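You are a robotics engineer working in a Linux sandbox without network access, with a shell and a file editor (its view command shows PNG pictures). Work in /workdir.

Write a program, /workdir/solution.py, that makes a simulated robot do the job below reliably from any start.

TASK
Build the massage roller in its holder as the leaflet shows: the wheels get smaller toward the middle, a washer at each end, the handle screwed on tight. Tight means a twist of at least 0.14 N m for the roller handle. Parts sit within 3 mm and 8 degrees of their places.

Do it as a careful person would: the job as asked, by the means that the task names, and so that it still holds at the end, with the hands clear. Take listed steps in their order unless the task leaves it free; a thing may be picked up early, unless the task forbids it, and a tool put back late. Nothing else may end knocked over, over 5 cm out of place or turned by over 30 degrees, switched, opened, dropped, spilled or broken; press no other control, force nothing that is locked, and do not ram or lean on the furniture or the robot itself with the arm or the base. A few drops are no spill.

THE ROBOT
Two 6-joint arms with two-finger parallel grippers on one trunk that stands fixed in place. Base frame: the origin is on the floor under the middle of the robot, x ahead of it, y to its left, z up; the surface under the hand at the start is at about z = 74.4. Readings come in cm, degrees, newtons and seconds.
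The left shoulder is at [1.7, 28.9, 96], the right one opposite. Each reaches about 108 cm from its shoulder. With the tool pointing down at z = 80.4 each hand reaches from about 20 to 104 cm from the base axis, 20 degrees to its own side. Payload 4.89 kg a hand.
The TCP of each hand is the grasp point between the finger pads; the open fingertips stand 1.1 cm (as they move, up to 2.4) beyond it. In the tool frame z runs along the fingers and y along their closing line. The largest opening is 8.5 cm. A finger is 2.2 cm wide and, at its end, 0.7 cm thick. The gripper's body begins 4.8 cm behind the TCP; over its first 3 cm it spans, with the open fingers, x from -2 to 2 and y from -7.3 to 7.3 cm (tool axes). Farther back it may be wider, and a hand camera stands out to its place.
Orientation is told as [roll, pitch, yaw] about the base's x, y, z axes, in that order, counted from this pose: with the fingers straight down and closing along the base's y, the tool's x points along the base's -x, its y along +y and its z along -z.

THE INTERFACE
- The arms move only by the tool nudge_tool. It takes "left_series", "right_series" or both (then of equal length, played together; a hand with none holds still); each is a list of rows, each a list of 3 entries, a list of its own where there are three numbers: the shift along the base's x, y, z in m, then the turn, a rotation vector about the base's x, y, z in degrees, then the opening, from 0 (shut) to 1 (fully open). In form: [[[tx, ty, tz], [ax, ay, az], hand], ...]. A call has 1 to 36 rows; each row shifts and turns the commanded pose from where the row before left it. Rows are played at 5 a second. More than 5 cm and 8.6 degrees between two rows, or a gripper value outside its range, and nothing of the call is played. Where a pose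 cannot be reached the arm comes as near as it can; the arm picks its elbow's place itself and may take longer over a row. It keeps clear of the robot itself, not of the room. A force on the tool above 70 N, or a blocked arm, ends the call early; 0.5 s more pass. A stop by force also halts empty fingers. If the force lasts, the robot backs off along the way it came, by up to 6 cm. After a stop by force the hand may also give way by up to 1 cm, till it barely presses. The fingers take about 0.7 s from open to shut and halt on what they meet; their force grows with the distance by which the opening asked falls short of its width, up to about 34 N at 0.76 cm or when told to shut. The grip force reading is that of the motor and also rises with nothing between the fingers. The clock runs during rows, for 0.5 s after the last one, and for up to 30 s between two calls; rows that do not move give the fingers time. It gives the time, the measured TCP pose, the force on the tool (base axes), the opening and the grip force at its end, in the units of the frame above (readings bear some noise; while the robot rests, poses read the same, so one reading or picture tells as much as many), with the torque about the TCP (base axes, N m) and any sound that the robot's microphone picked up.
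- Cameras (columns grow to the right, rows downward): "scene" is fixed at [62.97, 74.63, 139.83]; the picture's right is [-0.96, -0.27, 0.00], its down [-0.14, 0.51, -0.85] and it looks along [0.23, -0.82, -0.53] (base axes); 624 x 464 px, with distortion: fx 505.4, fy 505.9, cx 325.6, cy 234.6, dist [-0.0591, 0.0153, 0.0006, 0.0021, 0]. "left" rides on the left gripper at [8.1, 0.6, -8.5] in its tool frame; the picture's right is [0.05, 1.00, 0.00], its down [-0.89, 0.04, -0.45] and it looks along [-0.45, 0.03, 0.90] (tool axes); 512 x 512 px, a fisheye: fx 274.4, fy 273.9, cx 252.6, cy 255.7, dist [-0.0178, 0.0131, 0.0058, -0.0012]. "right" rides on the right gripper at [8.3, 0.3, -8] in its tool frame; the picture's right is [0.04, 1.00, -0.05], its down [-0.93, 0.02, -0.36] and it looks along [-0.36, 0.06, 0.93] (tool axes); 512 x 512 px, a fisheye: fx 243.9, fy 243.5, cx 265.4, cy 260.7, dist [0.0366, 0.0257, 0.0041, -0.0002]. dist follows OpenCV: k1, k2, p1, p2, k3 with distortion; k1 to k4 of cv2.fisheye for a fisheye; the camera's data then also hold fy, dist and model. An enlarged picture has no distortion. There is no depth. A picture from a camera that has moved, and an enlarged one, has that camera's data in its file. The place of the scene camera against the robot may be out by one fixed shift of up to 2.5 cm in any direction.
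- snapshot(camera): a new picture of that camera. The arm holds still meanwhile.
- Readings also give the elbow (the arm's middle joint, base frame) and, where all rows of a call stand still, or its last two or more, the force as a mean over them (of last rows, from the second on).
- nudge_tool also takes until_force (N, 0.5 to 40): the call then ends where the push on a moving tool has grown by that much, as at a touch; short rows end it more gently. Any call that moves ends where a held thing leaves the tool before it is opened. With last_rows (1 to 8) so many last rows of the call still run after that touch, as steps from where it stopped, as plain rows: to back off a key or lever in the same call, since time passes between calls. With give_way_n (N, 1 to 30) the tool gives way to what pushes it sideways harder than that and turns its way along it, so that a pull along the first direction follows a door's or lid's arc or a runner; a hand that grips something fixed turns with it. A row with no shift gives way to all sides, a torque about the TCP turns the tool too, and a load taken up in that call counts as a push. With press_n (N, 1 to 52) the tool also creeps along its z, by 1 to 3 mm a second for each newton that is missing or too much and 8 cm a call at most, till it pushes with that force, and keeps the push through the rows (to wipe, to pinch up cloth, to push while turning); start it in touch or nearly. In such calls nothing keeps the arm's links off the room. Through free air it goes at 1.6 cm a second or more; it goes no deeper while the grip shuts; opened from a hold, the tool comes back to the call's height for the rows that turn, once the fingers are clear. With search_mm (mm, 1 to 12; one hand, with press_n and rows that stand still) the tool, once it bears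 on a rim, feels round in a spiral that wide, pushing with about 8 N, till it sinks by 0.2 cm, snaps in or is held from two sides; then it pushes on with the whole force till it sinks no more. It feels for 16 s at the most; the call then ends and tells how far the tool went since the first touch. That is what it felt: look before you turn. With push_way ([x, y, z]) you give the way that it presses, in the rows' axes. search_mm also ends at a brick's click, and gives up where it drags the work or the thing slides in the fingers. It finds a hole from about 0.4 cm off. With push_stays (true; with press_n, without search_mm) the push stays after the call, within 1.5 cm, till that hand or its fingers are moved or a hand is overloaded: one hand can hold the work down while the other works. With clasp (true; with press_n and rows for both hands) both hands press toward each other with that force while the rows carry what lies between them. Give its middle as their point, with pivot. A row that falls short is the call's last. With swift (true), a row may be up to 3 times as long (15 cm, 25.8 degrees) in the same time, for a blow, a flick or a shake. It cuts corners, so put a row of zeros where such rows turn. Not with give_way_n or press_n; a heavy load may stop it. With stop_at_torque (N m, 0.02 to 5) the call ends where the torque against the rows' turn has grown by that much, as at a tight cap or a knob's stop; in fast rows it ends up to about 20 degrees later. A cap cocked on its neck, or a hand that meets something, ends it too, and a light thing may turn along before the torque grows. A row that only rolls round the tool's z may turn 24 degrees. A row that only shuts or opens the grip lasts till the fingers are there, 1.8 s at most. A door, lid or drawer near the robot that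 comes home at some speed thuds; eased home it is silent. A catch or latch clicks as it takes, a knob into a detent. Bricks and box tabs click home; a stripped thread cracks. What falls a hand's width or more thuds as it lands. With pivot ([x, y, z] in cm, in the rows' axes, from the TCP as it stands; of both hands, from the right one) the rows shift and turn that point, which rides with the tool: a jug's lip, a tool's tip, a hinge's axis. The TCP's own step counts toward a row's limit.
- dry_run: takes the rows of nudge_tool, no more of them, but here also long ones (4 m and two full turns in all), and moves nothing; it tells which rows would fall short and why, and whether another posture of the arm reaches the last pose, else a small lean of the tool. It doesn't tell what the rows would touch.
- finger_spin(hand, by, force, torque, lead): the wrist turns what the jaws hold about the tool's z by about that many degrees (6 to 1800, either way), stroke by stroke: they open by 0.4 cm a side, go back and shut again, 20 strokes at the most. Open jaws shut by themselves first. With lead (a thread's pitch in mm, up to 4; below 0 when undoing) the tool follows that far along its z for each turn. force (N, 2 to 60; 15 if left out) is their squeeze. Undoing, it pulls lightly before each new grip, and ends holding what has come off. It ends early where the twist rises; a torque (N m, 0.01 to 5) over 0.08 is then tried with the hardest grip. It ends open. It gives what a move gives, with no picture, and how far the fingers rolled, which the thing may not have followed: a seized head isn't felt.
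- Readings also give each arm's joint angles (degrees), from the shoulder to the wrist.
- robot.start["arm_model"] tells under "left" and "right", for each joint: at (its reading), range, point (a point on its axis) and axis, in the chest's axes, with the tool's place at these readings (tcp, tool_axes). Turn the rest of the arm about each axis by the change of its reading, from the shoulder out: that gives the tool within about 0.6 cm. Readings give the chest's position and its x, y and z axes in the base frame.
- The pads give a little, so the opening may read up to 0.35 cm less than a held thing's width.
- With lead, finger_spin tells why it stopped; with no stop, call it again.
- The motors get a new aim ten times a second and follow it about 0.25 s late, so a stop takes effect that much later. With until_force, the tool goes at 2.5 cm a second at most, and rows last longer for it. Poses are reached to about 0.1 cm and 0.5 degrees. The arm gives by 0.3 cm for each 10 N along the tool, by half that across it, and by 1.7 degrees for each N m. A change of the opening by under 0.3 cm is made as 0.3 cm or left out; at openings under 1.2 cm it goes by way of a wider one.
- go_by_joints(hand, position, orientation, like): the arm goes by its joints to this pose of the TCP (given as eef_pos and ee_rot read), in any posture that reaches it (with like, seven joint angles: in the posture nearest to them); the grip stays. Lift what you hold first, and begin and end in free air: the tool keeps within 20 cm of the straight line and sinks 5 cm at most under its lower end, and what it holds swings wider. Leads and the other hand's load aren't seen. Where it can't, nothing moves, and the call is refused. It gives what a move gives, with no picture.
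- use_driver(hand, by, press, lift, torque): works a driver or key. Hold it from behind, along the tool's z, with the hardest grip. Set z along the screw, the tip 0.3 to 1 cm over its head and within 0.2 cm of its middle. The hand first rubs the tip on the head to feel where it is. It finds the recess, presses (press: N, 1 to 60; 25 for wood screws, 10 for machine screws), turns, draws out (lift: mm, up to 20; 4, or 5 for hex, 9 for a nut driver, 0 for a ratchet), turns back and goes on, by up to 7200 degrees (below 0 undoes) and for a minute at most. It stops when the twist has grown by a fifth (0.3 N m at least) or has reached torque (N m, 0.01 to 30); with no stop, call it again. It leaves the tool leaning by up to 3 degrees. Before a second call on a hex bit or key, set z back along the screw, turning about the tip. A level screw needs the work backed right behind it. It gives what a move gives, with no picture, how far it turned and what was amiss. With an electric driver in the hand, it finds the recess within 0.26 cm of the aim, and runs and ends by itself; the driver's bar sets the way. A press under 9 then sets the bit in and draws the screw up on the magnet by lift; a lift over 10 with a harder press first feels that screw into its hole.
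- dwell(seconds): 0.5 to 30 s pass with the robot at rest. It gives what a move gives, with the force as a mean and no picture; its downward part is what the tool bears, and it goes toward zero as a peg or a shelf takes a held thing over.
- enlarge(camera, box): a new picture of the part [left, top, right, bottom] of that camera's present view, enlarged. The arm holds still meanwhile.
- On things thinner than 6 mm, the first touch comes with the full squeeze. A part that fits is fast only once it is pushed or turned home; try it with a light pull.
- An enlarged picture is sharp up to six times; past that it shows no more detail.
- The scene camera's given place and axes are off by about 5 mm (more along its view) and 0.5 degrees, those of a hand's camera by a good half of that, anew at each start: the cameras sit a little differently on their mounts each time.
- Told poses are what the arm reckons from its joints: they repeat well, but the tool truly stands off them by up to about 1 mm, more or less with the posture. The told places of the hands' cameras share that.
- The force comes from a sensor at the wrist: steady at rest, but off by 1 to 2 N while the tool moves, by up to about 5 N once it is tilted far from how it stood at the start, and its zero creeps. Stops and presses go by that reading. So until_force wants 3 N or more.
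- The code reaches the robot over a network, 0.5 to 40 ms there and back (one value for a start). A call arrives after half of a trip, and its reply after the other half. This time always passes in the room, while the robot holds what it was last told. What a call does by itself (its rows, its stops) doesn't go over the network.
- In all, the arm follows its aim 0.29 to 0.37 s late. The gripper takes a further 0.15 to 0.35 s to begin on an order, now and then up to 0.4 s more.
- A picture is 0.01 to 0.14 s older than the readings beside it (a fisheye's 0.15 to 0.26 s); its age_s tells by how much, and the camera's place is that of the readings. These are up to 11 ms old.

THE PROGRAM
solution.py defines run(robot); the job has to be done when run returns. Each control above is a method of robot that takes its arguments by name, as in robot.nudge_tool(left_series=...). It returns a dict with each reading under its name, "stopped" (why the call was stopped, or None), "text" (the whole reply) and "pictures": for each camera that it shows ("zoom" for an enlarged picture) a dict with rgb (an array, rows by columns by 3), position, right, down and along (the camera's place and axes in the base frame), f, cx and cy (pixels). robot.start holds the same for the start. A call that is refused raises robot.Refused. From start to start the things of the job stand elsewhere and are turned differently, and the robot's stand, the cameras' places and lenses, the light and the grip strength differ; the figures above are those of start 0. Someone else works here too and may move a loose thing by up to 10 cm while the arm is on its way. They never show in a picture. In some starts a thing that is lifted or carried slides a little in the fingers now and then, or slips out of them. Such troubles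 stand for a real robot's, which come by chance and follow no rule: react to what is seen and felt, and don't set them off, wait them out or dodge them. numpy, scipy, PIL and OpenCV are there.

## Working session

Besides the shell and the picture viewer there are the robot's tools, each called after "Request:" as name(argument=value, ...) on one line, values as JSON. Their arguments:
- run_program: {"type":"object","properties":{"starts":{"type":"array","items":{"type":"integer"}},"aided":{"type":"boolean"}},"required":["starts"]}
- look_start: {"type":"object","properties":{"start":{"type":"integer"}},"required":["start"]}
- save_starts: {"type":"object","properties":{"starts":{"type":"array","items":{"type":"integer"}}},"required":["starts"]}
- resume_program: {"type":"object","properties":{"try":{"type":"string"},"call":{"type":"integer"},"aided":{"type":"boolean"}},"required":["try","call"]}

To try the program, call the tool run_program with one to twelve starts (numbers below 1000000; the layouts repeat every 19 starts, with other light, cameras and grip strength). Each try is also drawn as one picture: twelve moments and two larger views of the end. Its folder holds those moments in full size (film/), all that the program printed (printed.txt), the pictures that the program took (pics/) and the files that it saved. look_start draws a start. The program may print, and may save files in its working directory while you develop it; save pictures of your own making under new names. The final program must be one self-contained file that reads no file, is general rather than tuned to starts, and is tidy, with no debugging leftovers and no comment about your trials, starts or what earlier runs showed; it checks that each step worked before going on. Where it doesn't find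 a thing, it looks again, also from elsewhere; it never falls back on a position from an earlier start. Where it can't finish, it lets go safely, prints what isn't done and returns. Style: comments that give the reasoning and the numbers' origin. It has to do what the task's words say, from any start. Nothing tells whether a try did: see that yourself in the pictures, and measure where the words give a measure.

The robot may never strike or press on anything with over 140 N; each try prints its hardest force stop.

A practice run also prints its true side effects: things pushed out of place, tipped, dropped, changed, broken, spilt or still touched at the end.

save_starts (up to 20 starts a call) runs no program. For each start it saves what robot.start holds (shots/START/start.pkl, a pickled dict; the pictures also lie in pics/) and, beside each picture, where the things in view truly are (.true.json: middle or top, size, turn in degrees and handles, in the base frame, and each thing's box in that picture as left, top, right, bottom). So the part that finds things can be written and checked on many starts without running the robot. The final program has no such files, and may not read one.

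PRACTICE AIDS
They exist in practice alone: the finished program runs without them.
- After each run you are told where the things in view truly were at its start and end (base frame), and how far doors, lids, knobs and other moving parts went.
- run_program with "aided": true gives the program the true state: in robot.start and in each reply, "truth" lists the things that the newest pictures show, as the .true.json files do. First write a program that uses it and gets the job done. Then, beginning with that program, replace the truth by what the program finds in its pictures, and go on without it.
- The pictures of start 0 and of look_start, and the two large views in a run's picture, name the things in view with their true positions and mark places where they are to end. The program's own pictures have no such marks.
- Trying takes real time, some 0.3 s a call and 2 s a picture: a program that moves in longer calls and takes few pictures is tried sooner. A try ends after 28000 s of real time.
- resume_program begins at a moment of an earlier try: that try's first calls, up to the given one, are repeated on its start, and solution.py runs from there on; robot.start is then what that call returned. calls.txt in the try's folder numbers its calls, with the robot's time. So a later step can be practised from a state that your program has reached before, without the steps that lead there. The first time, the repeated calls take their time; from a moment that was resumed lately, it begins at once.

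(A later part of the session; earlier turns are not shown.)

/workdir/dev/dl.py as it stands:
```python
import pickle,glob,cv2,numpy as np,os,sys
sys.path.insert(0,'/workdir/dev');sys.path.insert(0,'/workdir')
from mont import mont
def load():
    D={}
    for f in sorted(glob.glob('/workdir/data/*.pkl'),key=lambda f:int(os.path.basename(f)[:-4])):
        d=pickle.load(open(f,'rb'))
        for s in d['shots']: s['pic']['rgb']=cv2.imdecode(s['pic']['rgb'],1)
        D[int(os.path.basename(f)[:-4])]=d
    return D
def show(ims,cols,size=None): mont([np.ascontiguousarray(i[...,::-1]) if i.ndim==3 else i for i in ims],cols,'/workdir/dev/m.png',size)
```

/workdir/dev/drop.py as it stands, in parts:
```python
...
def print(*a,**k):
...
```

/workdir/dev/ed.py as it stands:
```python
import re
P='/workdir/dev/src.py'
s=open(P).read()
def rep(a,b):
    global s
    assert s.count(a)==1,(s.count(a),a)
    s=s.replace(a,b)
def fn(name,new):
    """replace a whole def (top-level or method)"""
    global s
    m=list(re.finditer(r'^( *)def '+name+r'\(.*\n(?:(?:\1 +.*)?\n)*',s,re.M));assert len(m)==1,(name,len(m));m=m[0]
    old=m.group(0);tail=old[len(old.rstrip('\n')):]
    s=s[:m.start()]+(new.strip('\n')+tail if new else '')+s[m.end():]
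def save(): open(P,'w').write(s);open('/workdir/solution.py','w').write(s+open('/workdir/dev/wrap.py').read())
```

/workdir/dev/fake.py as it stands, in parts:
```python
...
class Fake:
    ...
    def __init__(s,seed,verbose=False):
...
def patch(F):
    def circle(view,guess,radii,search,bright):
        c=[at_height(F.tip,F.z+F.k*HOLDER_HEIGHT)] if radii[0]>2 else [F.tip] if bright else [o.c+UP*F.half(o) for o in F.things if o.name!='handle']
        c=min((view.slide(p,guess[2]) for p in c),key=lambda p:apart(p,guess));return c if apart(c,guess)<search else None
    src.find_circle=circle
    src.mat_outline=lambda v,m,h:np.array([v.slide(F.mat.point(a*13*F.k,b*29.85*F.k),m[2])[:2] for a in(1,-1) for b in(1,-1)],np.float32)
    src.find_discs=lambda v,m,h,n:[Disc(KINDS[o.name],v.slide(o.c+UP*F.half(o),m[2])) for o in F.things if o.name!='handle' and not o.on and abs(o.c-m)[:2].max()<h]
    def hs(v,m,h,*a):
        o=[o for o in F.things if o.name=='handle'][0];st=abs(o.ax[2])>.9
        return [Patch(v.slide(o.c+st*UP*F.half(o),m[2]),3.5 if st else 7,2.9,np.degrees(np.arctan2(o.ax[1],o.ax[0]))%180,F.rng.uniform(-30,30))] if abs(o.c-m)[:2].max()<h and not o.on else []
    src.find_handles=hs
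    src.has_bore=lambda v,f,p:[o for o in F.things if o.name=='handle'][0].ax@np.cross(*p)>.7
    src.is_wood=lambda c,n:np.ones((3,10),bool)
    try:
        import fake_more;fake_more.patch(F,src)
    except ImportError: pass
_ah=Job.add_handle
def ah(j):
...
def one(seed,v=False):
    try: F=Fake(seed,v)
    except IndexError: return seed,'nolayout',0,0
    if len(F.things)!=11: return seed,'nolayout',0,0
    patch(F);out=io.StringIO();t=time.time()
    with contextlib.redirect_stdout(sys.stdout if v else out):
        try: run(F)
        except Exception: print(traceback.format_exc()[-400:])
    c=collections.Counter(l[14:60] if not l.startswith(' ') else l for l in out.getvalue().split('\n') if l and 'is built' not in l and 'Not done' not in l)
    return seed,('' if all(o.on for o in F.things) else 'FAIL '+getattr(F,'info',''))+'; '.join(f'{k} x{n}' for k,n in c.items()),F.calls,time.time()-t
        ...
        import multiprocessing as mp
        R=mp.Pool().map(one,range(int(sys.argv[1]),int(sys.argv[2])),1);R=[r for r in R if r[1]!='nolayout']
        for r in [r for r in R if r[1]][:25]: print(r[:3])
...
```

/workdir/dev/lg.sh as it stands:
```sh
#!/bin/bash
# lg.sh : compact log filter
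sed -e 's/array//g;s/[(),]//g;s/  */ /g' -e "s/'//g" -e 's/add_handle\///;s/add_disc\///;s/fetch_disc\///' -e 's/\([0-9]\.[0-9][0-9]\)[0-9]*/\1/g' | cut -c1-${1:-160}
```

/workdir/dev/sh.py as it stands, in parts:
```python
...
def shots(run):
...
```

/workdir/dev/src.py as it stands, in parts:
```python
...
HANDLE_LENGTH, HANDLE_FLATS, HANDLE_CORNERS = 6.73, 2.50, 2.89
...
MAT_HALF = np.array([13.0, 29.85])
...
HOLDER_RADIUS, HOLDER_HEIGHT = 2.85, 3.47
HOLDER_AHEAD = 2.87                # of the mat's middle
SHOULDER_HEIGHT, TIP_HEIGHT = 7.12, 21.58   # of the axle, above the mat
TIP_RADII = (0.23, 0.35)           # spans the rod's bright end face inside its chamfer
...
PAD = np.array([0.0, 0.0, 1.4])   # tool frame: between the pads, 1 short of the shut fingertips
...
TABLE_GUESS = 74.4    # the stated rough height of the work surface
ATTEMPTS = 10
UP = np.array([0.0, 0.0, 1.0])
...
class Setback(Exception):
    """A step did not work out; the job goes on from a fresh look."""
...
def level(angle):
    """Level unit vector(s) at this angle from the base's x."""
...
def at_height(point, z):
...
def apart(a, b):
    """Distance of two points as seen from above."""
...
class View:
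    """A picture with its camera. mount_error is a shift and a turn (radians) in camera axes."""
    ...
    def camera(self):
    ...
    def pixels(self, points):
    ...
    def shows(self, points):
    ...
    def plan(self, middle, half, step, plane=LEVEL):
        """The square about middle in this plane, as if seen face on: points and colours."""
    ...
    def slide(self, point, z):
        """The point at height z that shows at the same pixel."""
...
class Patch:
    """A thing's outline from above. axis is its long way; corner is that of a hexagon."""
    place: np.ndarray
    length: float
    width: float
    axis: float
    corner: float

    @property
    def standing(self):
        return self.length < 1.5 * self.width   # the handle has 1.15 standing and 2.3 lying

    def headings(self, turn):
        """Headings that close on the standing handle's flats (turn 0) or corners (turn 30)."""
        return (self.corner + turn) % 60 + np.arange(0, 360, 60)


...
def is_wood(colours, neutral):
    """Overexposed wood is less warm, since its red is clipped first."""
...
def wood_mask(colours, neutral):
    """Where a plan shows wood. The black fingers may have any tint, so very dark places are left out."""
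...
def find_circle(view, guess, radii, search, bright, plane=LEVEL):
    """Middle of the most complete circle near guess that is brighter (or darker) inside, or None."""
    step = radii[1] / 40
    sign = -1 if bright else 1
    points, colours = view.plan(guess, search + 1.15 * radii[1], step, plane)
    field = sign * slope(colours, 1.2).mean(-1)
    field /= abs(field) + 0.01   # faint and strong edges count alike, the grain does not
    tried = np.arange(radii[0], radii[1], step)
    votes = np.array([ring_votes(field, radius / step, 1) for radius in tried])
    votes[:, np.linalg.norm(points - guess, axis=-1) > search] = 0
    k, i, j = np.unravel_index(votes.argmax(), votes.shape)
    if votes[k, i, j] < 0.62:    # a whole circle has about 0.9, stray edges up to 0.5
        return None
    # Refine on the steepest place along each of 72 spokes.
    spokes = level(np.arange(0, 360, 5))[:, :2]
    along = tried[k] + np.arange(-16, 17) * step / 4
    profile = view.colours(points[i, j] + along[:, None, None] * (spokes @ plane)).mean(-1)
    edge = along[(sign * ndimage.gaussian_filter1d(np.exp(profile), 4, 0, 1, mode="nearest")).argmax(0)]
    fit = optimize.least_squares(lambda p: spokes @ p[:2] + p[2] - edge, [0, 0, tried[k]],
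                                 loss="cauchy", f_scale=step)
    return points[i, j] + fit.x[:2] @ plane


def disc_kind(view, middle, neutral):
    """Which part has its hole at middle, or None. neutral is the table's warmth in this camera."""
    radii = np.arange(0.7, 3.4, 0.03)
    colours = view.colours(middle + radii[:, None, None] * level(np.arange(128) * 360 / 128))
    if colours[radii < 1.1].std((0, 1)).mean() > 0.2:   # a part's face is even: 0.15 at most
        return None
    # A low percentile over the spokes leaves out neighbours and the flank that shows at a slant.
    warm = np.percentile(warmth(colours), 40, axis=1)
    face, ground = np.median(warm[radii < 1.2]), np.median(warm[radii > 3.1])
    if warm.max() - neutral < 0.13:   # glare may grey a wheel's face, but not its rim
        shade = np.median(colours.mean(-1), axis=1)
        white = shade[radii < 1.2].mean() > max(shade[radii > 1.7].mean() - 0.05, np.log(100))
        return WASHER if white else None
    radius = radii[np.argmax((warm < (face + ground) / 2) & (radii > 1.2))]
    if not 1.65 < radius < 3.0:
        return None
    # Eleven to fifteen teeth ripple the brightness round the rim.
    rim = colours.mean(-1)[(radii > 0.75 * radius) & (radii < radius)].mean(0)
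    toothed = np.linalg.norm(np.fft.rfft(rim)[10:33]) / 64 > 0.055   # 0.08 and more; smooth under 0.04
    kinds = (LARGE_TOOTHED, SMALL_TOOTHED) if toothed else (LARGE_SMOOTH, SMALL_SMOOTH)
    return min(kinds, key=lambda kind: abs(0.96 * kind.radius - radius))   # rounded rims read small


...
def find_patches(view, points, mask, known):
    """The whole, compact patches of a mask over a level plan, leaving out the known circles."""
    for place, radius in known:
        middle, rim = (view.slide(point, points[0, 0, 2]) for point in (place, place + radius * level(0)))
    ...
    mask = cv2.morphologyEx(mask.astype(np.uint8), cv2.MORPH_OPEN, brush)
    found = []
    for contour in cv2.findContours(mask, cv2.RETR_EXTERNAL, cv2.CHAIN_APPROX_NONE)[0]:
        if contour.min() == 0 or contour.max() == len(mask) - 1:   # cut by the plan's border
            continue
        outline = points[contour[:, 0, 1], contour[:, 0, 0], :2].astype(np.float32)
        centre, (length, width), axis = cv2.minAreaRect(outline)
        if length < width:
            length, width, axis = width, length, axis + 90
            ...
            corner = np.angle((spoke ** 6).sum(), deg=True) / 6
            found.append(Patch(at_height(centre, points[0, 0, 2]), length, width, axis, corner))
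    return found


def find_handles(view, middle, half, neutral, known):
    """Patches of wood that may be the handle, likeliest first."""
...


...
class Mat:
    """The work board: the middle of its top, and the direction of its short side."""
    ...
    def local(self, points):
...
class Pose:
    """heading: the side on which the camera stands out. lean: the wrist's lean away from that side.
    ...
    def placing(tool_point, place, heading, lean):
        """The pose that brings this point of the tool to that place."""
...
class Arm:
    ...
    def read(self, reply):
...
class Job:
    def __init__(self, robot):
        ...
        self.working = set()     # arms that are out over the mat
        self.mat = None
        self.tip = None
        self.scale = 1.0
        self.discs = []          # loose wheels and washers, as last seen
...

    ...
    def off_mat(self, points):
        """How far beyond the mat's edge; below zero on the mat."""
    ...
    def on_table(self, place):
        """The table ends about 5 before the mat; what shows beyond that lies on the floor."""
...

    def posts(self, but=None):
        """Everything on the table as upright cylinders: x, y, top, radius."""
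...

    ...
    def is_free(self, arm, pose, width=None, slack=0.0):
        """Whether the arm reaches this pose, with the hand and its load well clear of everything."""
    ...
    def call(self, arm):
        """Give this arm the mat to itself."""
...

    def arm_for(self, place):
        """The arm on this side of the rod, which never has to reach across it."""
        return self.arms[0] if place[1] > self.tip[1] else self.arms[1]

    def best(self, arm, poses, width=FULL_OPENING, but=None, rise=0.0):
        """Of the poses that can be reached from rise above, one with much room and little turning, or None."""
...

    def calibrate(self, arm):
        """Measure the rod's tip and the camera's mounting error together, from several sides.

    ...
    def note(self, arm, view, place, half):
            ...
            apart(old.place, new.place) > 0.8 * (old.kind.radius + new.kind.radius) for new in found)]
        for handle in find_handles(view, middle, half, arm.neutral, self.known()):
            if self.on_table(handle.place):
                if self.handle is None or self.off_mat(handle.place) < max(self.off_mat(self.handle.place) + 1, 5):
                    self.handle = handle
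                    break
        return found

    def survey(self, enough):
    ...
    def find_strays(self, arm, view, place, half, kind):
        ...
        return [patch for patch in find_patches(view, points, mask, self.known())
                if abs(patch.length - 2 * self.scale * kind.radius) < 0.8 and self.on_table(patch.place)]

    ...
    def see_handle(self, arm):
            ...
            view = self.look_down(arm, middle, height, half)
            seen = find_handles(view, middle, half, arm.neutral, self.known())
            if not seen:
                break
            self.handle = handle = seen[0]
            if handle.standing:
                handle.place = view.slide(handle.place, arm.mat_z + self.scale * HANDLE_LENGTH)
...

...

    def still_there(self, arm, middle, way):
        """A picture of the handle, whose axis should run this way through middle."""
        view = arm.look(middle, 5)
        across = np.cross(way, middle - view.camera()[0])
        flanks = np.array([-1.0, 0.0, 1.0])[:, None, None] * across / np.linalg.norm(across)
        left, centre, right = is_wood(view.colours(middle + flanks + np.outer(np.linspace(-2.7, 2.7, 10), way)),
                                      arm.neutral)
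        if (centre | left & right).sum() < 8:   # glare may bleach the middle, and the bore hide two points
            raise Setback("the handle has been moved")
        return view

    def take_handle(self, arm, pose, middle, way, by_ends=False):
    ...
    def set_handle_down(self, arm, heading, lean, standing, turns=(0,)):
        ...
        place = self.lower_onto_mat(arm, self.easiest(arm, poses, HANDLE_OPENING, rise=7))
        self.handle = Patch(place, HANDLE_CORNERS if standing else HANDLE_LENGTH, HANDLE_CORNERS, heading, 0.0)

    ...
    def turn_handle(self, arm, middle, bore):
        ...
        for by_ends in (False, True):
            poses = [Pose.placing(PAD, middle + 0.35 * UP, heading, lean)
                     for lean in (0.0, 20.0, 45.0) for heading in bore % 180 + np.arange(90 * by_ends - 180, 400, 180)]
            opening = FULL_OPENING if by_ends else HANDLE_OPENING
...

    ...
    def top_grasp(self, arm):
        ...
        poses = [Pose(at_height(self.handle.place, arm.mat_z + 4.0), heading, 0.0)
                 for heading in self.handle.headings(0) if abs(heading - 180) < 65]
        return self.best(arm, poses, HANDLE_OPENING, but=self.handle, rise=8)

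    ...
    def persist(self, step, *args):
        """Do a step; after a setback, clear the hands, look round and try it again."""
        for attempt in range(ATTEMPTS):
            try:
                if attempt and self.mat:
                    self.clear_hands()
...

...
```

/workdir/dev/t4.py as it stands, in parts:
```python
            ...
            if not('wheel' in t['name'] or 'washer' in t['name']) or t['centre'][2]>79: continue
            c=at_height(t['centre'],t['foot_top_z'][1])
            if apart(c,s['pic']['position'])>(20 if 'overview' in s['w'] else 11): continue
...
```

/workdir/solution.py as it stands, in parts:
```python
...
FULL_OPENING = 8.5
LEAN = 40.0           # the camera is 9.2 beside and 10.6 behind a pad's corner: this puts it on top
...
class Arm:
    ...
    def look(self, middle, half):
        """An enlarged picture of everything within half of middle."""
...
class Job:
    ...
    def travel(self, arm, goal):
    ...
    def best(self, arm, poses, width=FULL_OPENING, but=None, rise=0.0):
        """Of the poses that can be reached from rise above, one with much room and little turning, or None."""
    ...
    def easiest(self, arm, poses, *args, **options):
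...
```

```bash
cd /workdir/dev; python - <<'E'
s=open('fake.py').read()
s=s.replace("_ah=Job.add_handle","""def _si(self,m): Exception.__init__(self,'/'.join(x.name for x in traceback.extract_stack()[-4:-1])+':'+m[:14])
Setback.__init__=_si
_ah=Job.add_handle""").replace("l[14:60]","l[14:90]").replace("'Not done' not in l","'Not done' not in l and 'again and' not in l")
s=s.replace("R=mp.Pool().map(one,range(int(sys.argv[1]),int(sys.argv[2])),1)","R=mp.Pool().map(one,range(int(sys.argv[1]),int(sys.argv[2])) if len(sys.argv)==3 else [int(a) for a in sys.argv[1:]],1)")
open('fake.py','w').write(s)
E
OMP_NUM_THREADS=1 timeout 550 python fake.py 1002 1005 1006 1007 1010 1026 1029 1040 1053 1063 1070 1097 1099
```

```text
(1002, 'FAIL a214 d4.8 ax[0. 0. 1.]add_handle/lay_handle/easiest:the right hand. x10', 413)
(1005, 'add_handle/lay_handle/easiest:the right hand. x1', 314)
(1006, 'FAIL a182 d5.9 ax[-0. -0. -1.]add_handle/lay_handle/easiest:the right hand. x10', 433)
(1007, 'add_handle/lay_handle/easiest:the left hand . x1', 399)
(1010, 'FAIL a40 d4.8 ax[-0. -0. -1.]add_handle/lay_handle/easiest:the left hand . x10', 418)
(1026, 'FAIL a140 d5.2 ax[-0. -0. -1.]add_handle/lay_handle/easiest:the left hand . x10', 432)
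(1029, 'add_handle/lay_handle/easiest:the left hand . x2', 396)
(1040, 'FAIL a1 d9.1 ax[-1.   0.1  0. ]see_handle/look_down/easiest:the left hand . x10', 384)
(1053, 'FAIL a44 d5.5 ax[-0. -0. -1.]add_handle/lay_handle/easiest:the left hand . x10', 414)
(1063, 'FAIL a12 d6.8 ax[ 0.4 -0.9  0. ]see_handle/look_down/easiest:the left hand . x10', 388)
(1070, 'FAIL a184 d5.2 ax[-0. -0. -1.]add_handle/lay_handle/easiest:the right hand. x10', 433)
(1097, 'add_handle/lay_handle/easiest:the right hand. x3', 398)
(1099, 'add_handle/lay_handle/easiest:the right hand. x2', 365)
13 runs 8 fail; calls [314. 399. 433.] cpu 4.69668984413147
```

```bash
cd /workdir/dev; python - <<'E'
from ed import *
fn('arm_for','''
    def arm_for(self, place):
        """The arm on this side of the rod, which never has to reach across it."""
        return self.arms[0] if place[1] > self.tip[1] + self.border else self.arms[1]
''')
rep('''        self.mat = None
        self.tip = None
''','''        self.border = 0          # between the arms' shares of the mat, to the left of the rod
        self.mat = None
        self.tip = None
''')
rep('''        for attempt in range(ATTEMPTS):
''','''        for attempt in range(ATTEMPTS):
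            self.border = (0, 0, 7, -7)[attempt % 4]   # near the rod the other arm may have more room
''')
fn('headings','''
    def headings(self, step):
        """Headings that close on the standing handle's flats (step 60), or on its corners too (step 30)."""
        return np.arange(self.corner % step, 360, step)
''')
rep("self.handle.headings(0)","self.handle.headings(60)")
rep('''                     for lean in (0.0, 20.0, 45.0) for heading in bore % 180 + np.arange(90 * by_ends - 180, 400, 180)]''',
'''                     for heading in bore % 180 + np.arange(90 * by_ends - 180, 400, 180)]''')
rep('''            poses = [Pose.placing(PAD, middle + 0.35 * UP, heading, lean)
''','''            poses = [Pose.placing(PAD, middle + 0.35 * UP, heading, lean) for lean in (0.0, 20.0, 45.0, 60.0)
''')
rep("ATTEMPTS = 10","ATTEMPTS = 12")
save()
E
OMP_NUM_THREADS=1 timeout 570 python fake.py 1000 1100 | grep "FAIL\|runs"; python slips.py 013 | tail -12; python slips.py 019; python slips.py 020
```

```text
(1000, 'FAIL a351 d5.7 ax[-0.6 -0.8  0. ]add_handle/stand_handle/turn_handle:the handle is . x9; see_handle/look_down/easiest:the left hand . x3', 460)
(1004, 'FAIL a31 d4.9 ax[ 0.5 -0.9  0. ]add_handle/stand_handle/turn_handle:the handle is . x9; see_handle/look_down/easiest:the right hand. x3', 490)
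(1006, 'FAIL a182 d5.9 ax[-0. -0. -1.]add_handle/lay_handle/easiest:the right hand. x9; add_handle/lay_handle/easiest:the left hand . x3', 472)
(1010, 'FAIL a40 d4.8 ax[-0. -0. -1.]add_handle/lay_handle/easiest:the left hand . x9; see_handle/look_down/easiest:the right hand. x3', 433)
(1020, 'FAIL a332 d10.3 ax[ 0.4 -0.9  0. ]add_handle/stand_handle/turn_handle:the handle is . x9; see_handle/look_down/easiest:the left hand . x3', 488)
(1040, 'FAIL a1 d9.1 ax[-1.   0.1  0. ]see_handle/look_down/easiest:the left hand . x9; see_handle/look_down/easiest:the right hand. x3', 402)
(1053, 'FAIL a44 d5.5 ax[-0. -0. -1.]add_handle/lay_handle/easiest:the left hand . x9; add_handle/lay_handle/easiest:the right hand. x3', 444)
(1063, 'FAIL a12 d6.8 ax[ 0.4 -0.9  0. ]see_handle/look_down/easiest:the left hand . x9; see_handle/look_down/easiest:the right hand. x3', 406)
(1070, 'FAIL a184 d5.2 ax[-0. -0. -1.]add_handle/lay_handle/easiest:the right hand. x9; add_handle/lay_handle/easiest:the left hand . x3', 456)
(1083, 'FAIL a303 d5.9 ax[0.6 0.8 0. ]add_handle/stand_handle/turn_handle:the handle is . x9; see_handle/look_down/easiest:the left hand . x3', 486)
(1093, 'FAIL a176 d5.4 ax[-0. -0. -1.]add_handle/lay_handle/easiest:the left hand . x9; add_handle/lay_handle/easiest:the right hand. x3', 486)
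80 runs 11 fail; calls [305. 351. 490.] cpu 5.200101852416992
013_start1 255 _disc/thread/travel/move tcp [-3.   7.  23.3] [('large toothe', array([-4.5, 12.1,  0.7]), 0)]
013_start1 306 _disc/thread/travel/move tcp [ 0.9  3.3 25.2] [('end washer', array([3.3, 6.8, 0.4]), 0)]
013_start15 134 _disc/thread/travel/move tcp [-0.6  2.4 26.3] [('large smooth', array([-1.8,  6.5,  0.7]), 0)]
013_start18 218 /take_disc/close_on/move tcp [ -3.5 -26.5   6.5] []
013_start18 257 _disc/thread/travel/move tcp [-2.8 15.  15.8] []
019_start41 272 _disc/thread/travel/move tcp [-4.5  4.5 14.1] [('end washer', array([-3.5,  4.3,  0.4]), 0)]
020_start53 93 _disc/thread/travel/move tcp [-10.8 -23.7   6.6] []
020_start53 233 /take_disc/close_on/move tcp [  0.1 -11.1   6.5] []
020_start53 234 clear_hands/move tcp [  0.1 -11.1   7.4] []Traceback (most recent call last):
  File "/workdir/dev/slips.py", line 12, in <module>
    n=int(l.split()[0]);p=np.array(eval(re.findall(r'\[.*?\]',l)[0]))
ValueError: invalid literal for int() with base 10: '!!'
```

```bash
cd /workdir/dev; python - <<'E'
from ed import *
fn('look_down','''
    def look_down(self, arm, place, height, half):
        """A picture from straight above place. Behind the stack the hand has to stay above the rod."""
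        def poses(height):
            return [Pose.placing(arm.camera_place, place + UP * height, heading, LEAN) for heading in range(0, 361, 15)]

        arm.opening = FULL_OPENING
        self.travel(arm, self.best(arm, poses(height)) or self.easiest(arm, poses(35)))
        return arm.look(place, half)
''')
save()
E
OMP_NUM_THREADS=1 timeout 570 python fake.py 0 160; cat drop3.py >> ../solution.py
```

```text
127 runs 0 fail; calls [305. 334. 379.] cpu 3.8339693546295166
```

Request:
run_program(starts=[53,54,57,58], aided=true)

```text
start 53: the program ran to its end; ended at 870 s after 568 calls; force stops 0; side effects: none; picture: runs/021_start53/film.png
truly, at the start (base frame, cm): end washer middle [89.9, 7.9, 75.4], turned 134.0 degrees; large toothed wheel middle [69.3, -25.7, 76.0], turned -164.0 degrees; large smooth wheel middle [80.3, -13.0, 76.0], turned 162.0 degrees; small toothed wheel middle [70.2, -16.8, 76.0], turned 41.0 degrees; small smooth wheel middle [66.8, 12.7, 76.0], turned 101.0 degrees; small smooth wheel middle [79.1, -23.2, 76.0], turned -165.0 degrees; small toothed wheel middle [78.0, 19.0, 76.0], turned -90.0 degrees; large smooth wheel middle [75.4, 13.9, 76.0], turned 8.0 degrees; large toothed wheel middle [68.0, 21.1, 76.0], turned -23.0 degrees; end washer middle [91.7, -13.7, 75.0], turned 56.0 degrees; roller handle middle [92.1, -27.5, 76.3], turned 3.0 degrees; roller axle middle [79.6, -2.4, 85.9], turned -87.0 degrees; roller work board middle [76.8, -2.5, 76.6], turned -87.0 degrees
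truly, at the end (base frame, cm): end washer middle [79.6, -2.4, 94.4], turned 137.0 degrees; large toothed wheel middle [79.6, -2.4, 93.3], turned -157.0 degrees; large smooth wheel middle [79.6, -2.4, 91.9], turned 156.0 degrees; small toothed wheel middle [79.6, -2.4, 90.5], turned 44.0 degrees; small smooth wheel middle [79.6, -2.4, 87.7], turned 114.0 degrees; small smooth wheel middle [79.6, -2.4, 89.1], turned -158.0 degrees; small toothed wheel middle [79.6, -2.4, 86.4], turned -87.0 degrees; large smooth wheel middle [79.6, -2.4, 85.0], turned 11.0 degrees; large toothed wheel middle [79.7, -2.4, 83.6], turned -18.0 degrees; end washer middle [79.6, -2.4, 82.5], turned 64.0 degrees; roller handle middle [71.5, -14.8, 78.6], turned -80.0 degrees
Trying again: the large toothed wheel slipped out of the fingers.
Trying again: the handle has been moved.
Trying again: the handle has been moved.
Trying again: the handle has been moved.
Trying again: the handle has been moved.
Trying again: the handle has been moved.
Trying again: the handle has been moved.
Trying again: the handle has been moved.
Trying again: the handle has been moved.
Trying again: the handle has been moved.
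Trying again: the handle has been moved.
Trying again: the handle has been moved.
Trying again: the handle has been moved.
Stopped: a step failed again and again.
Not done: handle screwed on tight.

start 54: the program ran to its end; ended at 923 s after 561 calls; force stops 0; side effects: roller handle on the floor; picture: runs/021_start54/film.png
truly, at the start (base frame, cm): end washer middle [83.3, 20.8, 74.4], turned 134.0 degrees; large toothed wheel middle [74.9, 18.8, 74.7], turned 118.0 degrees; large smooth wheel middle [70.2, -20.5, 74.7], turned -33.0 degrees; small toothed wheel middle [71.8, 26.5, 74.7], turned -79.0 degrees; small smooth wheel middle [69.8, 9.9, 74.7], turned -72.0 degrees; small smooth wheel middle [70.5, -13.0, 74.7], turned 143.0 degrees; small toothed wheel middle [79.0, -22.1, 74.7], turned 67.0 degrees; large smooth wheel middle [65.5, 22.3, 74.7], turned -24.0 degrees; large toothed wheel middle [76.7, -11.7, 74.7], turned 10.0 degrees; end washer middle [88.5, -9.6, 74.4], turned -133.0 degrees; roller handle middle [93.1, -13.8, 75.1], turned 7.0 degrees; roller axle middle [79.4, 4.4, 85.3], turned -83.0 degrees; roller work board middle [76.4, 4.1, 75.4], turned -83.0 degrees
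truly, at the end (base frame, cm): end washer middle [79.4, 4.5, 94.4], turned 137.0 degrees; large toothed wheel middle [79.4, 4.5, 93.3], turned 112.0 degrees; large smooth wheel middle [79.4, 4.4, 84.4], turned -23.0 degrees; small toothed wheel middle [79.4, 4.4, 90.3], turned -68.0 degrees; small smooth wheel middle [79.4, 4.5, 88.8], turned -69.0 degrees; small smooth wheel middle [79.3, 4.5, 87.3], turned 147.0 degrees; small toothed wheel middle [79.4, 4.4, 85.8], turned 67.0 degrees; large smooth wheel middle [79.4, 4.4, 91.8], turned -21.0 degrees; large toothed wheel middle [79.4, 4.4, 82.9], turned 25.0 degrees; end washer middle [79.4, 4.4, 81.7], turned -129.0 degrees; roller handle middle [73.9, -33.9, 0.5], turned 54.0 degrees
Trying again: the small toothed wheel is no longer under the hand.
Trying again: dropped.
Trying again: the handle's bore did not find the rod.
Trying again: dropped.
Stopped: the handle was not found.
Not done: handle screwed on tight.

start 57: the program ran to its end; ended at 1062 s after 548 calls; force stops 0; side effects: none; picture: runs/021_start57/film.png
truly, at the start (base frame, cm): end washer middle [87.9, 10.4, 75.5], turned 67.0 degrees; large toothed wheel middle [80.5, 9.7, 75.9], turned -152.0 degrees; large smooth wheel middle [65.3, -23.0, 75.9], turned -104.0 degrees; small toothed wheel middle [72.3, 10.6, 75.9], turned 4.0 degrees; small smooth wheel middle [68.0, -17.2, 75.9], turned -49.0 degrees; small smooth wheel middle [82.6, 18.6, 75.9], turned -64.0 degrees; small toothed wheel middle [81.0, -27.2, 75.9], turned 132.0 degrees; large smooth wheel middle [78.6, -12.5, 75.9], turned 132.0 degrees; large toothed wheel middle [73.5, 23.6, 75.9], turned -170.0 degrees; end washer middle [93.0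, -15.9, 74.8], turned 136.0 degrees; roller handle middle [88.9, -25.2, 76.4], turned -14.0 degrees; roller axle middle [81.3, -3.1, 86.1], turned -94.0 degrees; roller work board middle [78.4, -2.9, 76.5], turned -94.0 degrees
truly, at the end (base frame, cm): end washer middle [81.3, -3.1, 94.9], turned 69.0 degrees; large toothed wheel middle [81.2, -3.1, 93.8], turned -148.0 degrees; large smooth wheel middle [81.3, -3.1, 85.2], turned -106.0 degrees; small toothed wheel middle [81.3, -3.1, 90.9], turned 7.0 degrees; small smooth wheel middle [81.2, -3.1, 88.0], turned -46.0 degrees; small smooth wheel middle [81.3, -3.1, 89.5], turned -69.0 degrees; small toothed wheel middle [81.3, -3.1, 86.6], turned 134.0 degrees; large smooth wheel middle [81.3, -3.1, 92.4], turned 135.0 degrees; large toothed wheel middle [81.3, -3.1, 83.7], turned -156.0 degrees; end washer middle [81.2, -3.1, 82.6], turned 147.0 degrees; roller handle middle [81.3, -3.1, 98.9], turned -8.0 degrees
Trying again: dropped.
Trying again: the handle's bore did not find the rod.
Trying again: dropped.
The roller is built and its handle is tight.

start 58: the program ran to its end; ended at 1184 s after 763 calls; force stops 0; side effects: roller handle on the floor; picture: runs/021_start58/film.png
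truly, at the start (base frame, cm): end washer middle [92.1, 16.5, 75.9], turned -162.0 degrees; large toothed wheel middle [70.3, 17.9, 76.2], turned -144.0 degrees; large smooth wheel middle [75.5, -16.0, 76.2], turned 8.0 degrees; small toothed wheel middle [67.9, -10.7, 76.2], turned -129.0 degrees; small smooth wheel middle [67.7, 9.8, 76.2], turned 142.0 degrees; small smooth wheel middle [72.7, -23.5, 76.2], turned -167.0 degrees; small toothed wheel middle [80.9, 18.3, 76.2], turned -48.0 degrees; large smooth wheel middle [78.6, 8.1, 76.2], turned -67.0 degrees; large toothed wheel middle [67.2, -21.3, 76.2], turned -122.0 degrees; end washer middle [89.4, -19.3, 75.2], turned 76.0 degrees; roller handle middle [80.0, -24.2, 76.8], turned 152.0 degrees; roller axle middle [79.7, -5.9, 86.2], turned -97.0 degrees; roller work board middle [76.9, -5.5, 76.8], turned -97.0 degrees
truly, at the end (base frame, cm): end washer middle [79.8, -5.8, 94.7], turned -159.0 degrees; large toothed wheel middle [79.7, -5.8, 93.6], turned -142.0 degrees; large smooth wheel middle [79.7, -5.9, 85.2], turned 16.0 degrees; small toothed wheel middle [79.7, -5.8, 86.6], turned -123.0 degrees; small smooth wheel middle [79.7, -5.9, 88.0], turned 149.0 degrees; small smooth wheel middle [79.7, -5.9, 89.4], turned -154.0 degrees; small toothed wheel middle [79.7, -5.9, 90.8], turned -43.0 degrees; large smooth wheel middle [79.7, -5.9, 92.2], turned -54.0 degrees; large toothed wheel middle [79.7, -5.9, 83.9], turned -112.0 degrees; end washer middle [79.7, -5.9, 82.8], turned 72.0 degrees; roller handle middle [-57.2, 58.7, 2.0], turned 35.0 degrees
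Trying again: the large smooth wheel slipped out of the fingers.
Trying again: dropped.
Trying again: the handle's bore did not find the rod.
Trying again: dropped.
Trying again: the left hand has no room or reach there.
Trying again: the left hand has no room or reach there.
Trying again: the left hand has no room or reach there.
Trying again: the left hand has no room or reach there.
Trying again: the left hand has no room or reach there.
Stopped: the handle was not found.
Not done: handle screwed on tight.
```

```bash
cd /workdir/dev; grep -B6 "!! add_handle.*has been moved" ../runs/021_start53/log.txt | ./lg.sh 190 | sed -n 1,16p; A=$(grep -B3 "!! add_handle.*has been moved" ../runs/021_start53/log.txt | grep enlarge | cut -d' ' -f1| head -3);  grep -B5 "!! add_handle.*no room" ../runs/021_start58/log.txt | ./lg.sh 190 | sed -n 1,14p; B=$(grep -B8 "!! add_handle.*no room" ../runs/021_start58/log.txt | grep enlarge | cut -d' ' -f1| head -1); python sh.py 300 021_start53 $A 021_start58 $B
```

```text
365 enlarge see_handle/look_down/look
 >> see_handle Patchplace=[ 71.45 -14.84 81.8 ] length=3.43 width=3.05 axis=9.78 corner=9.78 [[71.5 -14.8 78.6] [75.3 81.8] -80.0 180 [2.4 2.8 6.5]]
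 >> find_circle [ 71.45 -14.84 81.8 ] [ 71.47 -14.83 81.8 ] 0.34 0.5 1.2
366 623.6 lay_handle/_take/take_handle/travel/move r [70.96 -16.08 86.45] [0.0 70.0 -110.5] F [-1.2 1.9 -1.5] Tz -0.22 w 4.68 
367 624.4 lay_handle/_take/take_handle/still_there/look r [70.97 -16.08 86.43] [-0.1 70.0 -110.6] F [-1.1 1.9 -1.8] Tz -0.21 w 4.68 
368 enlarge lay_handle/_take/take_handle/still_there/look
 !! add_handle Setbackthe handle has been moved
--
383 enlarge see_handle/look_down/look
 >> see_handle Patchplace=[ 71.46 -14.81 81.8 ] length=3.41 width=3.09 axis=129.80 corner=9.82 [[71.5 -14.8 78.6] [75.3 81.8] -80.0 180 [2.4 2.8 6.5]]
 >> find_circle [ 71.46 -14.81 81.8 ] [ 71.47 -14.81 81.8 ] 0.34 0.5 1.2
384 645.6 lay_handle/_take/take_handle/travel/move r [71.06 -16.12 86.47] [-0.3 70.4 -110.3] F [-1.8 1.0 -2.0] Tz -0.25 w 4.68 
385 646.5 lay_handle/_take/take_handle/still_there/look r [71.06 -16.1 86.47] [-0.3 70.3 -110.4] F [-2.0 0.7 -1.7] Tz -0.27 w 4.68 
386 enlarge lay_handle/_take/take_handle/still_there/look
 !! add_handle Setbackthe handle has been moved
--
563 enlarge see_handle/look_down/look
564 939.0 see_handle/look_down/travel/move l [102.33 11.74 88.57] [0.1 39.9 150.1] F [-0.6 -2.4 -0.6] Tz 0.18 w 8.53 
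565 939.9 see_handle/look_down/look l [102.33 11.74 88.58] [0.1 40.0 150.1] F [-0.8 -2.5 -0.5] Tz 0.19 w 8.53 
566 enlarge see_handle/look_down/look
 >> see_handle Patchplace=[103.49 11.44 82.01] length=3.28 width=2.88 axis=165.73 corner=15.71 [[-57.2 58.7 2.0] [0.2 3.8] 35.0 90 [2.4 2.8 6.5]]
 !! add_handle Setbackthe left hand has no room or reach there
--
601 enlarge see_handle/look_down/look
602 985.1 see_handle/look_down/travel/move l [102.29 11.72 88.62] [0.6 40.0 150.4] F [-0.6 -2.4 -0.1] Tz 0.17 w 8.53 
603 986.0 see_handle/look_down/look l [102.3 11.73 88.63] [0.6 40.0 150.4] F [-0.6 -2.2 -0.1] Tz 0.17 w 8.53 
604 enlarge see_handle/look_down/look
 >> see_handle Patchplace=[103.49 11.44 82.01] length=3.29 width=2.90 axis=165.06 corner=15.35 [[-57.2 58.7 2.0] [0.2 3.8] 35.0 90 [2.4 2.8 6.5]]
 !! add_handle Setbackthe left hand has no room or reach there
--
```

View /workdir/dev/m.png

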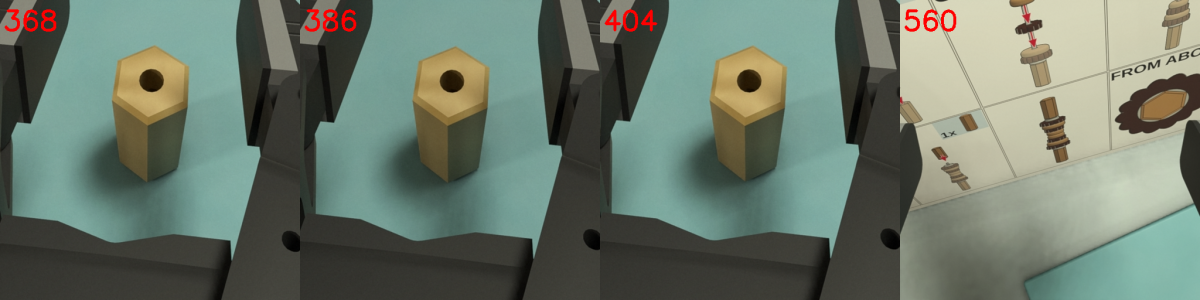

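```bash
cd /workdir/dev; python - <<'E'
from ed import *
fn('still_there','''
    def still_there(self, arm, middle, way):
        """A picture of the handle, whose axis should run this way through middle."""
        view = arm.look(middle, 5)
        across = np.cross(way, middle - view.camera()[0])
        lines = middle + np.outer([-1, 0, 1], across / np.linalg.norm(across))
        points = lines[:, None] + np.outer(np.linspace(-2.7, 2.7, 10), way)
        if is_wood(view.colours(points), arm.neutral).mean() < 0.3:   # glare or the mat's tint may spoil two flats
            raise Setback("the handle has been moved")
        return view
''')
rep('''    axis: float
    corner: float
''','''    axis: float
    corner: float = 0.0
    alone: bool = True
''')
rep("HANDLE_CORNERS, heading, 0.0)","HANDLE_CORNERS, heading)")
rep('''    found = []
    for contour in cv2.findContours(mask, cv2.RETR_EXTERNAL, cv2.CHAIN_APPROX_NONE)[0]:
        if contour.min() == 0 or contour.max() == len(mask) - 1:   # cut by the plan's border
            continue
        outline = points[contour[:, 0, 1], contour[:, 0, 0], :2].astype(np.float32)
''','''    contours = cv2.findContours(mask, cv2.RETR_EXTERNAL, cv2.CHAIN_APPROX_NONE)[0]
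    outlines = [points[contour[:, 0, 1], contour[:, 0, 0], :2].astype(np.float32) for contour in contours]
    found = []
    for contour, outline in zip(contours, outlines):
        if contour.min() == 0 or contour.max() == len(mask) - 1:   # cut by the plan's border
            continue
''')
rep('''            found.append(Patch(at_height(centre, points[0, 0, 2]), length, width, axis, corner))
''','''            alone = sum(apart(other.mean(0), centre) < 10 for other in outlines) == 1
            found.append(Patch(at_height(centre, points[0, 0, 2]), length, width, axis, corner, alone))
''')
rep('''    def posts(self, but=None):''','''    def is_part(self, patch):
        """Patches that crowd together behind the mat are the leaflet's drawings."""
        return self.on_table(patch.place) and (patch.alone or self.mat.local(patch.place)[0] < MAT_HALF[0] + 4)

    def posts(self, but=None):''')
rep('''        for handle in find_handles(view, middle, half, arm.neutral, self.known()):
            if self.on_table(handle.place):
                if self.handle is None or self.off_mat(handle.place) < max(self.off_mat(self.handle.place) + 1, 5):
                    self.handle = handle
                    break
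        return found
''','''        handle = self.find_handle(arm, view, middle, half)
        # Other things stand round the table, so a patch nearer to the mat is the likelier one.
        if handle and (not self.handle or self.off_mat(handle.place) < max(self.off_mat(self.handle.place) + 1, 5)):
            self.handle = handle
        return found

    def find_handle(self, arm, view, middle, half):
        """The patch of wood in the square about middle that is most like the handle, or None."""
        points, colours = view.plan(middle, half, half / 200)
        patches = [patch for patch in find_patches(view, points, wood_mask(colours, arm.neutral), self.known())
                   if self.is_part(patch) and 2.3 < patch.width < 4.6 and patch.length < 9.5]   # slanting views enlarge
        return min(patches, default=None,
                   key=lambda patch: abs(patch.length - HANDLE_LENGTH) + 2 * abs(patch.width - HANDLE_CORNERS))
''')
fn('find_handles','')
rep('''            seen = find_handles(view, middle, half, arm.neutral, self.known())
            if not seen:
                break
            self.handle = handle = seen[0]
''','''            self.handle = handle = self.find_handle(arm, view, middle, half)
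            if handle is None:
                break
''')
rep("< 0.8 and self.on_table(patch.place)]","< 0.8 and self.is_part(patch)]")
save()
s=open('fake.py').read()
s=s.replace("src.find_handles=hs","Job.find_handle=lambda j,a,v,m,h:(hs(v,m,h)+[None])[0]")
open('fake.py','w').write(s)
E
cat > t6.py <<'E'
"""find_handle and still_there against the truth on logged shots"""
import sys,glob,os,re,types
from sh import *
import src
from src import *
np.set_printoptions(precision=2,suppress=True,linewidth=200,legacy='1.25')
def one(run):
    out=[];E=[];ims=[];W=[]
    try: S=shots(run)
    except Exception: return out,E,ims,W
    L=open(f'../runs/{run}/log.txt').read().split('\n');AX={};a=0
    for l in L:
        if '>> see_handle' in l: a=float(re.search(r'axis=([-\d.]+)',l)[1])
        if 'enlarge' in l: AX[int(l.split()[0])]=a
    ax=None
    for s in S:
        a=[t for t in s['truth'] if 'axle' in t['name']]
        if a and ax is None: ax=a[0]
        if s.get('mat_z') is None or ax is None: continue
        v=View(s['pic'],s['err']);pos=s['pic']['position']
        h=[t for t in s['truth'] if 'roller handle' in t['name']];c=np.array(h[0]['centre']) if h else np.zeros(3)
        if 'still_there' in s['w'] and h:
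            way=UP if h[0]['tilt'] in(0,180) else level(AX[s['n']]);ac=np.cross(way,c-pos);ln=c+np.outer([-1,0,1],ac/np.linalg.norm(ac));p=ln[:,None]+np.outer(np.linspace(-2.7,2.7,10),way)
            if v.shows(p).all(): W.append(is_wood(v.colours(p),s['neutral']).mean())
        if not ('see_handle' in s['w'] or 'overview' in s['w']): continue
        half=22 if 'overview' in s['w'] else 14 if pos[2]-s['mat_z']>32 else 7
        m=at_height(pos,s['mat_z']+1.2)
        top=max([t['foot_top_z'][1] for t in s['truth'] if ('wheel' in t['name'] or 'washer' in t['name']) and apart(t['centre'],ax['centre'])<1]+[s['mat_z']+7])
        known=[(at_height(ax['centre'],z),3.15) for z in np.linspace(s['mat_z'],top,20)]+[(at_height(t['centre'],t['foot_top_z'][1]),t['size'][0]/2+.5) for t in s['truth'] if 'wheel' in t['name']]
        j=Job.__new__(Job);j.scale=s['scale'];a=ax['yaw']+90;j.mat=Mat(at_height(ax['centre'],s['mat_z'])-HOLDER_AHEAD*level(a),a);j.known=lambda:known
        f=j.find_handle(types.SimpleNamespace(neutral=s['neutral']),v,m,half)
        tc=v.slide(c,m[2]);expect=h and apart(c,pos)<half-4 and 70<c[2]<82
        if (expect and not f) or f and apart(f.place,tc)>(0.9 if half>20 else .35):
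            out.append((run,s['n'],half,f and (j.mat.local(f.place),round(apart(f.place,tc),1),round(f.length,1),round(f.width,1))))
            p,col=v.plan(f.place if f else tc,8,.1);ims.append(np.clip(np.exp(col)-12,0,255).astype(np.uint8))
        elif half==7 and f: E.append(apart(f.place,tc))
    return out,E,ims,W
if __name__=='__main__':
    import multiprocessing as mp
    R=mp.Pool(2).map(one,[r for r in sorted(os.listdir('../runs')) if r.startswith(tuple(sys.argv[1:]))])
    O,E,ims,W=(sum((r[k] for r in R),[]) for k in range(4))
    seen={}
    for o,im in zip(O,ims): seen.setdefault((o[0],o[2],o[3] and tuple(o[3][0].round()//3)),(o,im))
    for o,_ in list(seen.values())[:24]: print(o)
    print(len(O),'misses; close errors',len(E),np.percentile(E,[50,90,100]),'wood share',len(W),np.sort(W)[:8])
    if ims: show([im for _,im in seen.values()][:24],8,160)
E
OMP_NUM_THREADS=1 python t6.py 013 015 016 018 019 020 021
```

```text
0 misses; close errors 180 [0.07 0.12 0.17] wood share 260 [0.67 0.67 0.67 0.67 0.67 0.67 0.67 0.67]
```

View /workdir/dev/m.png

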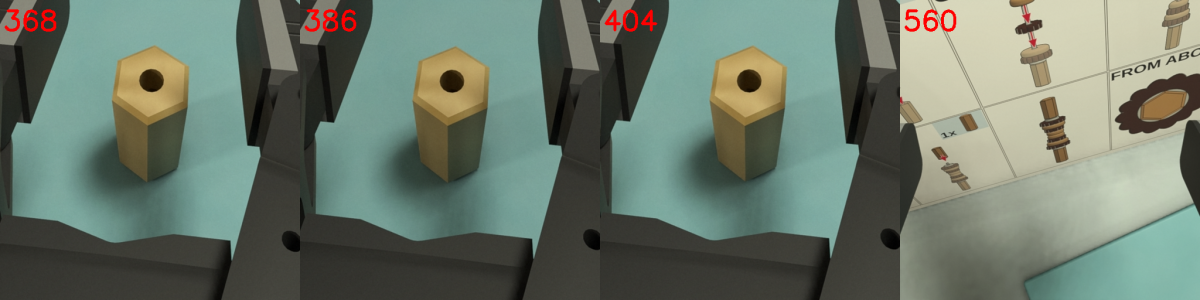

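```bash
cd /workdir/dev; sed -i "s/c=at_height(t\['centre'\],t\['foot_top_z'\]\[1\])/c=at_height(t['centre'],t.get('foot_top_z',[0,0])[1]) if 'centre' in t else 0/" t8.py; OMP_NUM_THREADS=1 timeout 570 python t8.py 013 016 018 019 020 021 2>&1 | tail -40
```

```text
bore                 19 [0.916, 0.92, 0.941, 0.947, 0.948] 020/56 315 020/54 542
bore NONE            49 [0.206, 0.216, 0.277, 0.35, 0.367] 020/56 479 020/55 482
bore-side            47 [0.641, 0.66, 0.93, 0.947, 0.948] 021/53 307 013/11 320
bore-side NONE       41 [0.339, 0.358, 0.417, 0.476, 0.49] 021/54 320 016/13 292
end washer contrast  189 [0.04, 0.057, 0.288, 0.477, 0.538] 019/44 56 016/13 249
end washer even      189 [0.001, 0.002, 0.006, 0.023, 0.113] 013/5 63 019/41 276
end washer warm      189 [-0.141, -0.134, -0.012, 0.073, 0.089] 020/55 60 019/41 276
end washer white     189 [185.394, 211.835, 248.419, 266.773, 266.855] 019/41 276 016/13 56
holder               337 [0.665, 0.696, 0.873, 0.938, 0.941] 013/1 47 019/42 25
holder NONE          8 [0.573, 0.574, 0.595, 0.617, 0.618] 013/11 44 013/18 25
hole                 374 [0.879, 0.892, 0.942, 0.958, 0.969] 013/5 233 018/46 292
hole NONE            8 [0.034, 0.034, 0.056, 0.19, 0.207] 018/38 114 016/16 126
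hole-held            344 [0.765, 0.856, 0.937, 0.968, 0.974] 021/54 87 019/43 276
large smoo even      177 [0.021, 0.031, 0.05, 0.068, 0.076] 019/43 60 021/58 244
large smoo radius    177 [2.2, 2.306, 2.41, 2.53, 2.59] 013/11 86 020/56 56
large smoo teeth     177 [0.011, 0.012, 0.02, 0.03, 0.032] 013/15 144 019/52 56
large smoo warm      177 [0.32, 0.389, 0.488, 0.686, 0.716] 020/55 60 019/39 225
large toot even      172 [0.024, 0.052, 0.082, 0.106, 0.11] 016/14 60 019/48 60
large toot radius    172 [2.41, 2.41, 2.56, 2.697, 2.71] 013/15 62 021/54 211
large toot teeth     172 [0.069, 0.079, 0.112, 0.141, 0.154] 020/55 56 019/40 60
large toot warm      172 [0.207, 0.22, 0.361, 0.528, 0.626] 019/47 60 019/39 56
small smoo even      164 [0.024, 0.027, 0.056, 0.079, 0.081] 020/54 165 020/53 169
small smoo radius    164 [1.75, 1.758, 1.84, 1.93, 1.96] 019/40 56 020/56 56
small smoo teeth     164 [0.004, 0.006, 0.011, 0.026, 0.027] 020/54 165 019/41 166
small smoo warm      164 [0.258, 0.303, 0.433, 0.627, 0.667] 020/55 56 019/39 187
small toot even      163 [0.079, 0.087, 0.11, 0.13, 0.135] 013/5 60 019/40 132
small toot radius    163 [1.87, 1.9, 1.99, 2.08, 2.11] 013/15 62 021/54 211
small toot teeth     163 [0.086, 0.094, 0.134, 0.159, 0.163] 013/15 155 013/11 59
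small toot warm      163 [0.23, 0.249, 0.349, 0.508, 0.551] 020/55 56 019/39 60
tip                  334 [0.724, 0.86, 0.91, 0.939, 0.945] 013/5 47 019/40 31
tip NONE             3 [0.448, 0.451, 0.527, 0.565, 0.566] 013/1 37 013/11 47
```

```bash
cd /workdir/dev; python - <<'E'
from ed import *
rep("    if votes[k, i, j] < 0.62:    # a whole","    if votes[k, i, j] < 0.58:    # a whole")
rep("if warm.max() - neutral < 0.13:   # glare may grey a wheel's face, but not its rim","if warm.max() - neutral < 0.145:   # glare may grey a wheel's face, but its rim has 0.2 and more")
rep("/ 64 > 0.055   # 0.08 and more; smooth under 0.04","/ 64 > 0.05   # 0.07 and more; smooth under 0.035")
rep("abs(0.96 * kind.radius - radius)","abs(0.945 * kind.radius - radius)")
fn('calibrate','''
    def sight_rod(self, arm):
        """Find the tip's bright face and the holder's white top from five sides: (view, tip, holder) for each."""
        self.call(arm).opening = FULL_OPENING
        tip, holder = self.tip, at_height(self.tip, self.mat.z + self.scale * HOLDER_HEIGHT)
        back = at_height(arm.pivot - tip, 0) / apart(arm.pivot, tip)
        sightings = []
        for turn, lean, aside in ((0, LEAN, 0), (0, LEAN, 5), (80, 30, 3), (30, 5, 3), (0, 55, 0),
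                                  (60, LEAN, 0), (20, 15, 0), (-25, 45, 2)):   # the last three are spares
            # Where the arm is stretched, a pose nearer to the easy one has to do.
            poses = [Pose.placing(arm.camera_place, tip + 18 * UP + aside * back,
                                  arm.easy_heading + arm.inward * (10 + share * turn), LEAN + share * (lean - LEAN))
                     for share in np.linspace(1, 0, 11)]
            pose = next((pose for pose in poses if self.is_free(arm, pose)), None)
            if pose is None:
                continue
            self.travel(arm, pose)
            view = arm.look(tip, 5.5)
            foot = find_circle(view, holder, (0.9 * HOLDER_RADIUS, 1.1 * HOLDER_RADIUS), 4, bright=True)
            top = None if foot is None else find_circle(view, at_height(foot, tip[2]), TIP_RADII, 0.8, bright=True)
            if top is None:
                continue
            sightings.append((view, top, foot))
            _, tip, holder = sightings[0]
            if len(sightings) == 5:
                break
        if len(sightings) < 4:
            raise Setback("the rod was not seen from enough sides")
        return sightings

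    def calibrate(self, arm):
        """Work out the rod's tip and the camera's mounting error together."""
        sightings = self.sight_rod(arm)

        def misfit(unknown):
            error, tip = unknown[:6], unknown[6:9]
            holder = at_height(unknown[9:], arm.mat_z + (tip[2] - arm.mat_z) * HOLDER_HEIGHT / TIP_HEIGHT)
            misses = [(View(view.picture, error).pixels(mark) - view.pixels(seen)) / view.picture["f"]
                      * np.linalg.norm(mark - view.picture["position"])
                      for view, top, foot in sightings for mark, seen in ((tip, top), (holder, foot))]
            # Sightings are good to 0.2 mm; the mount is off by about 3 mm and 0.3 degrees.
            return np.concatenate([np.ravel(misses) / 0.02, error[:3] / 0.3, error[3:] / 0.005])

        _, top, foot = sightings[0]
        fit = optimize.least_squares(misfit, np.concatenate([arm.mount_error, top, foot[:2]]),
                                     loss="soft_l1", f_scale=2, x_scale="jac")
        if (abs(fit.fun) > 6).sum() > 2:   # the fit bears one stray sighting
            raise Setback("the sightings of the rod disagree")
        arm.mount_error = fit.x[:6]
        self.tip = arm.tip = fit.x[6:9]
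        self.scale = np.mean([each.tip[2] - each.mat_z for each in self.arms if each.tip is not None]) / TIP_HEIGHT
''')
save()
E
awk 'length>120{print FILENAME": "FNR": "length}' src.py; python -m pyflakes src.py 2>&1 | head; OMP_NUM_THREADS=1 timeout 570 python fake.py 0 50; wc -l src.py
```

```text
python3.13: No module named pyflakes
40 runs 0 fail; calls [310. 334. 376.] cpu 2.8486883640289307
1333 src.py
```

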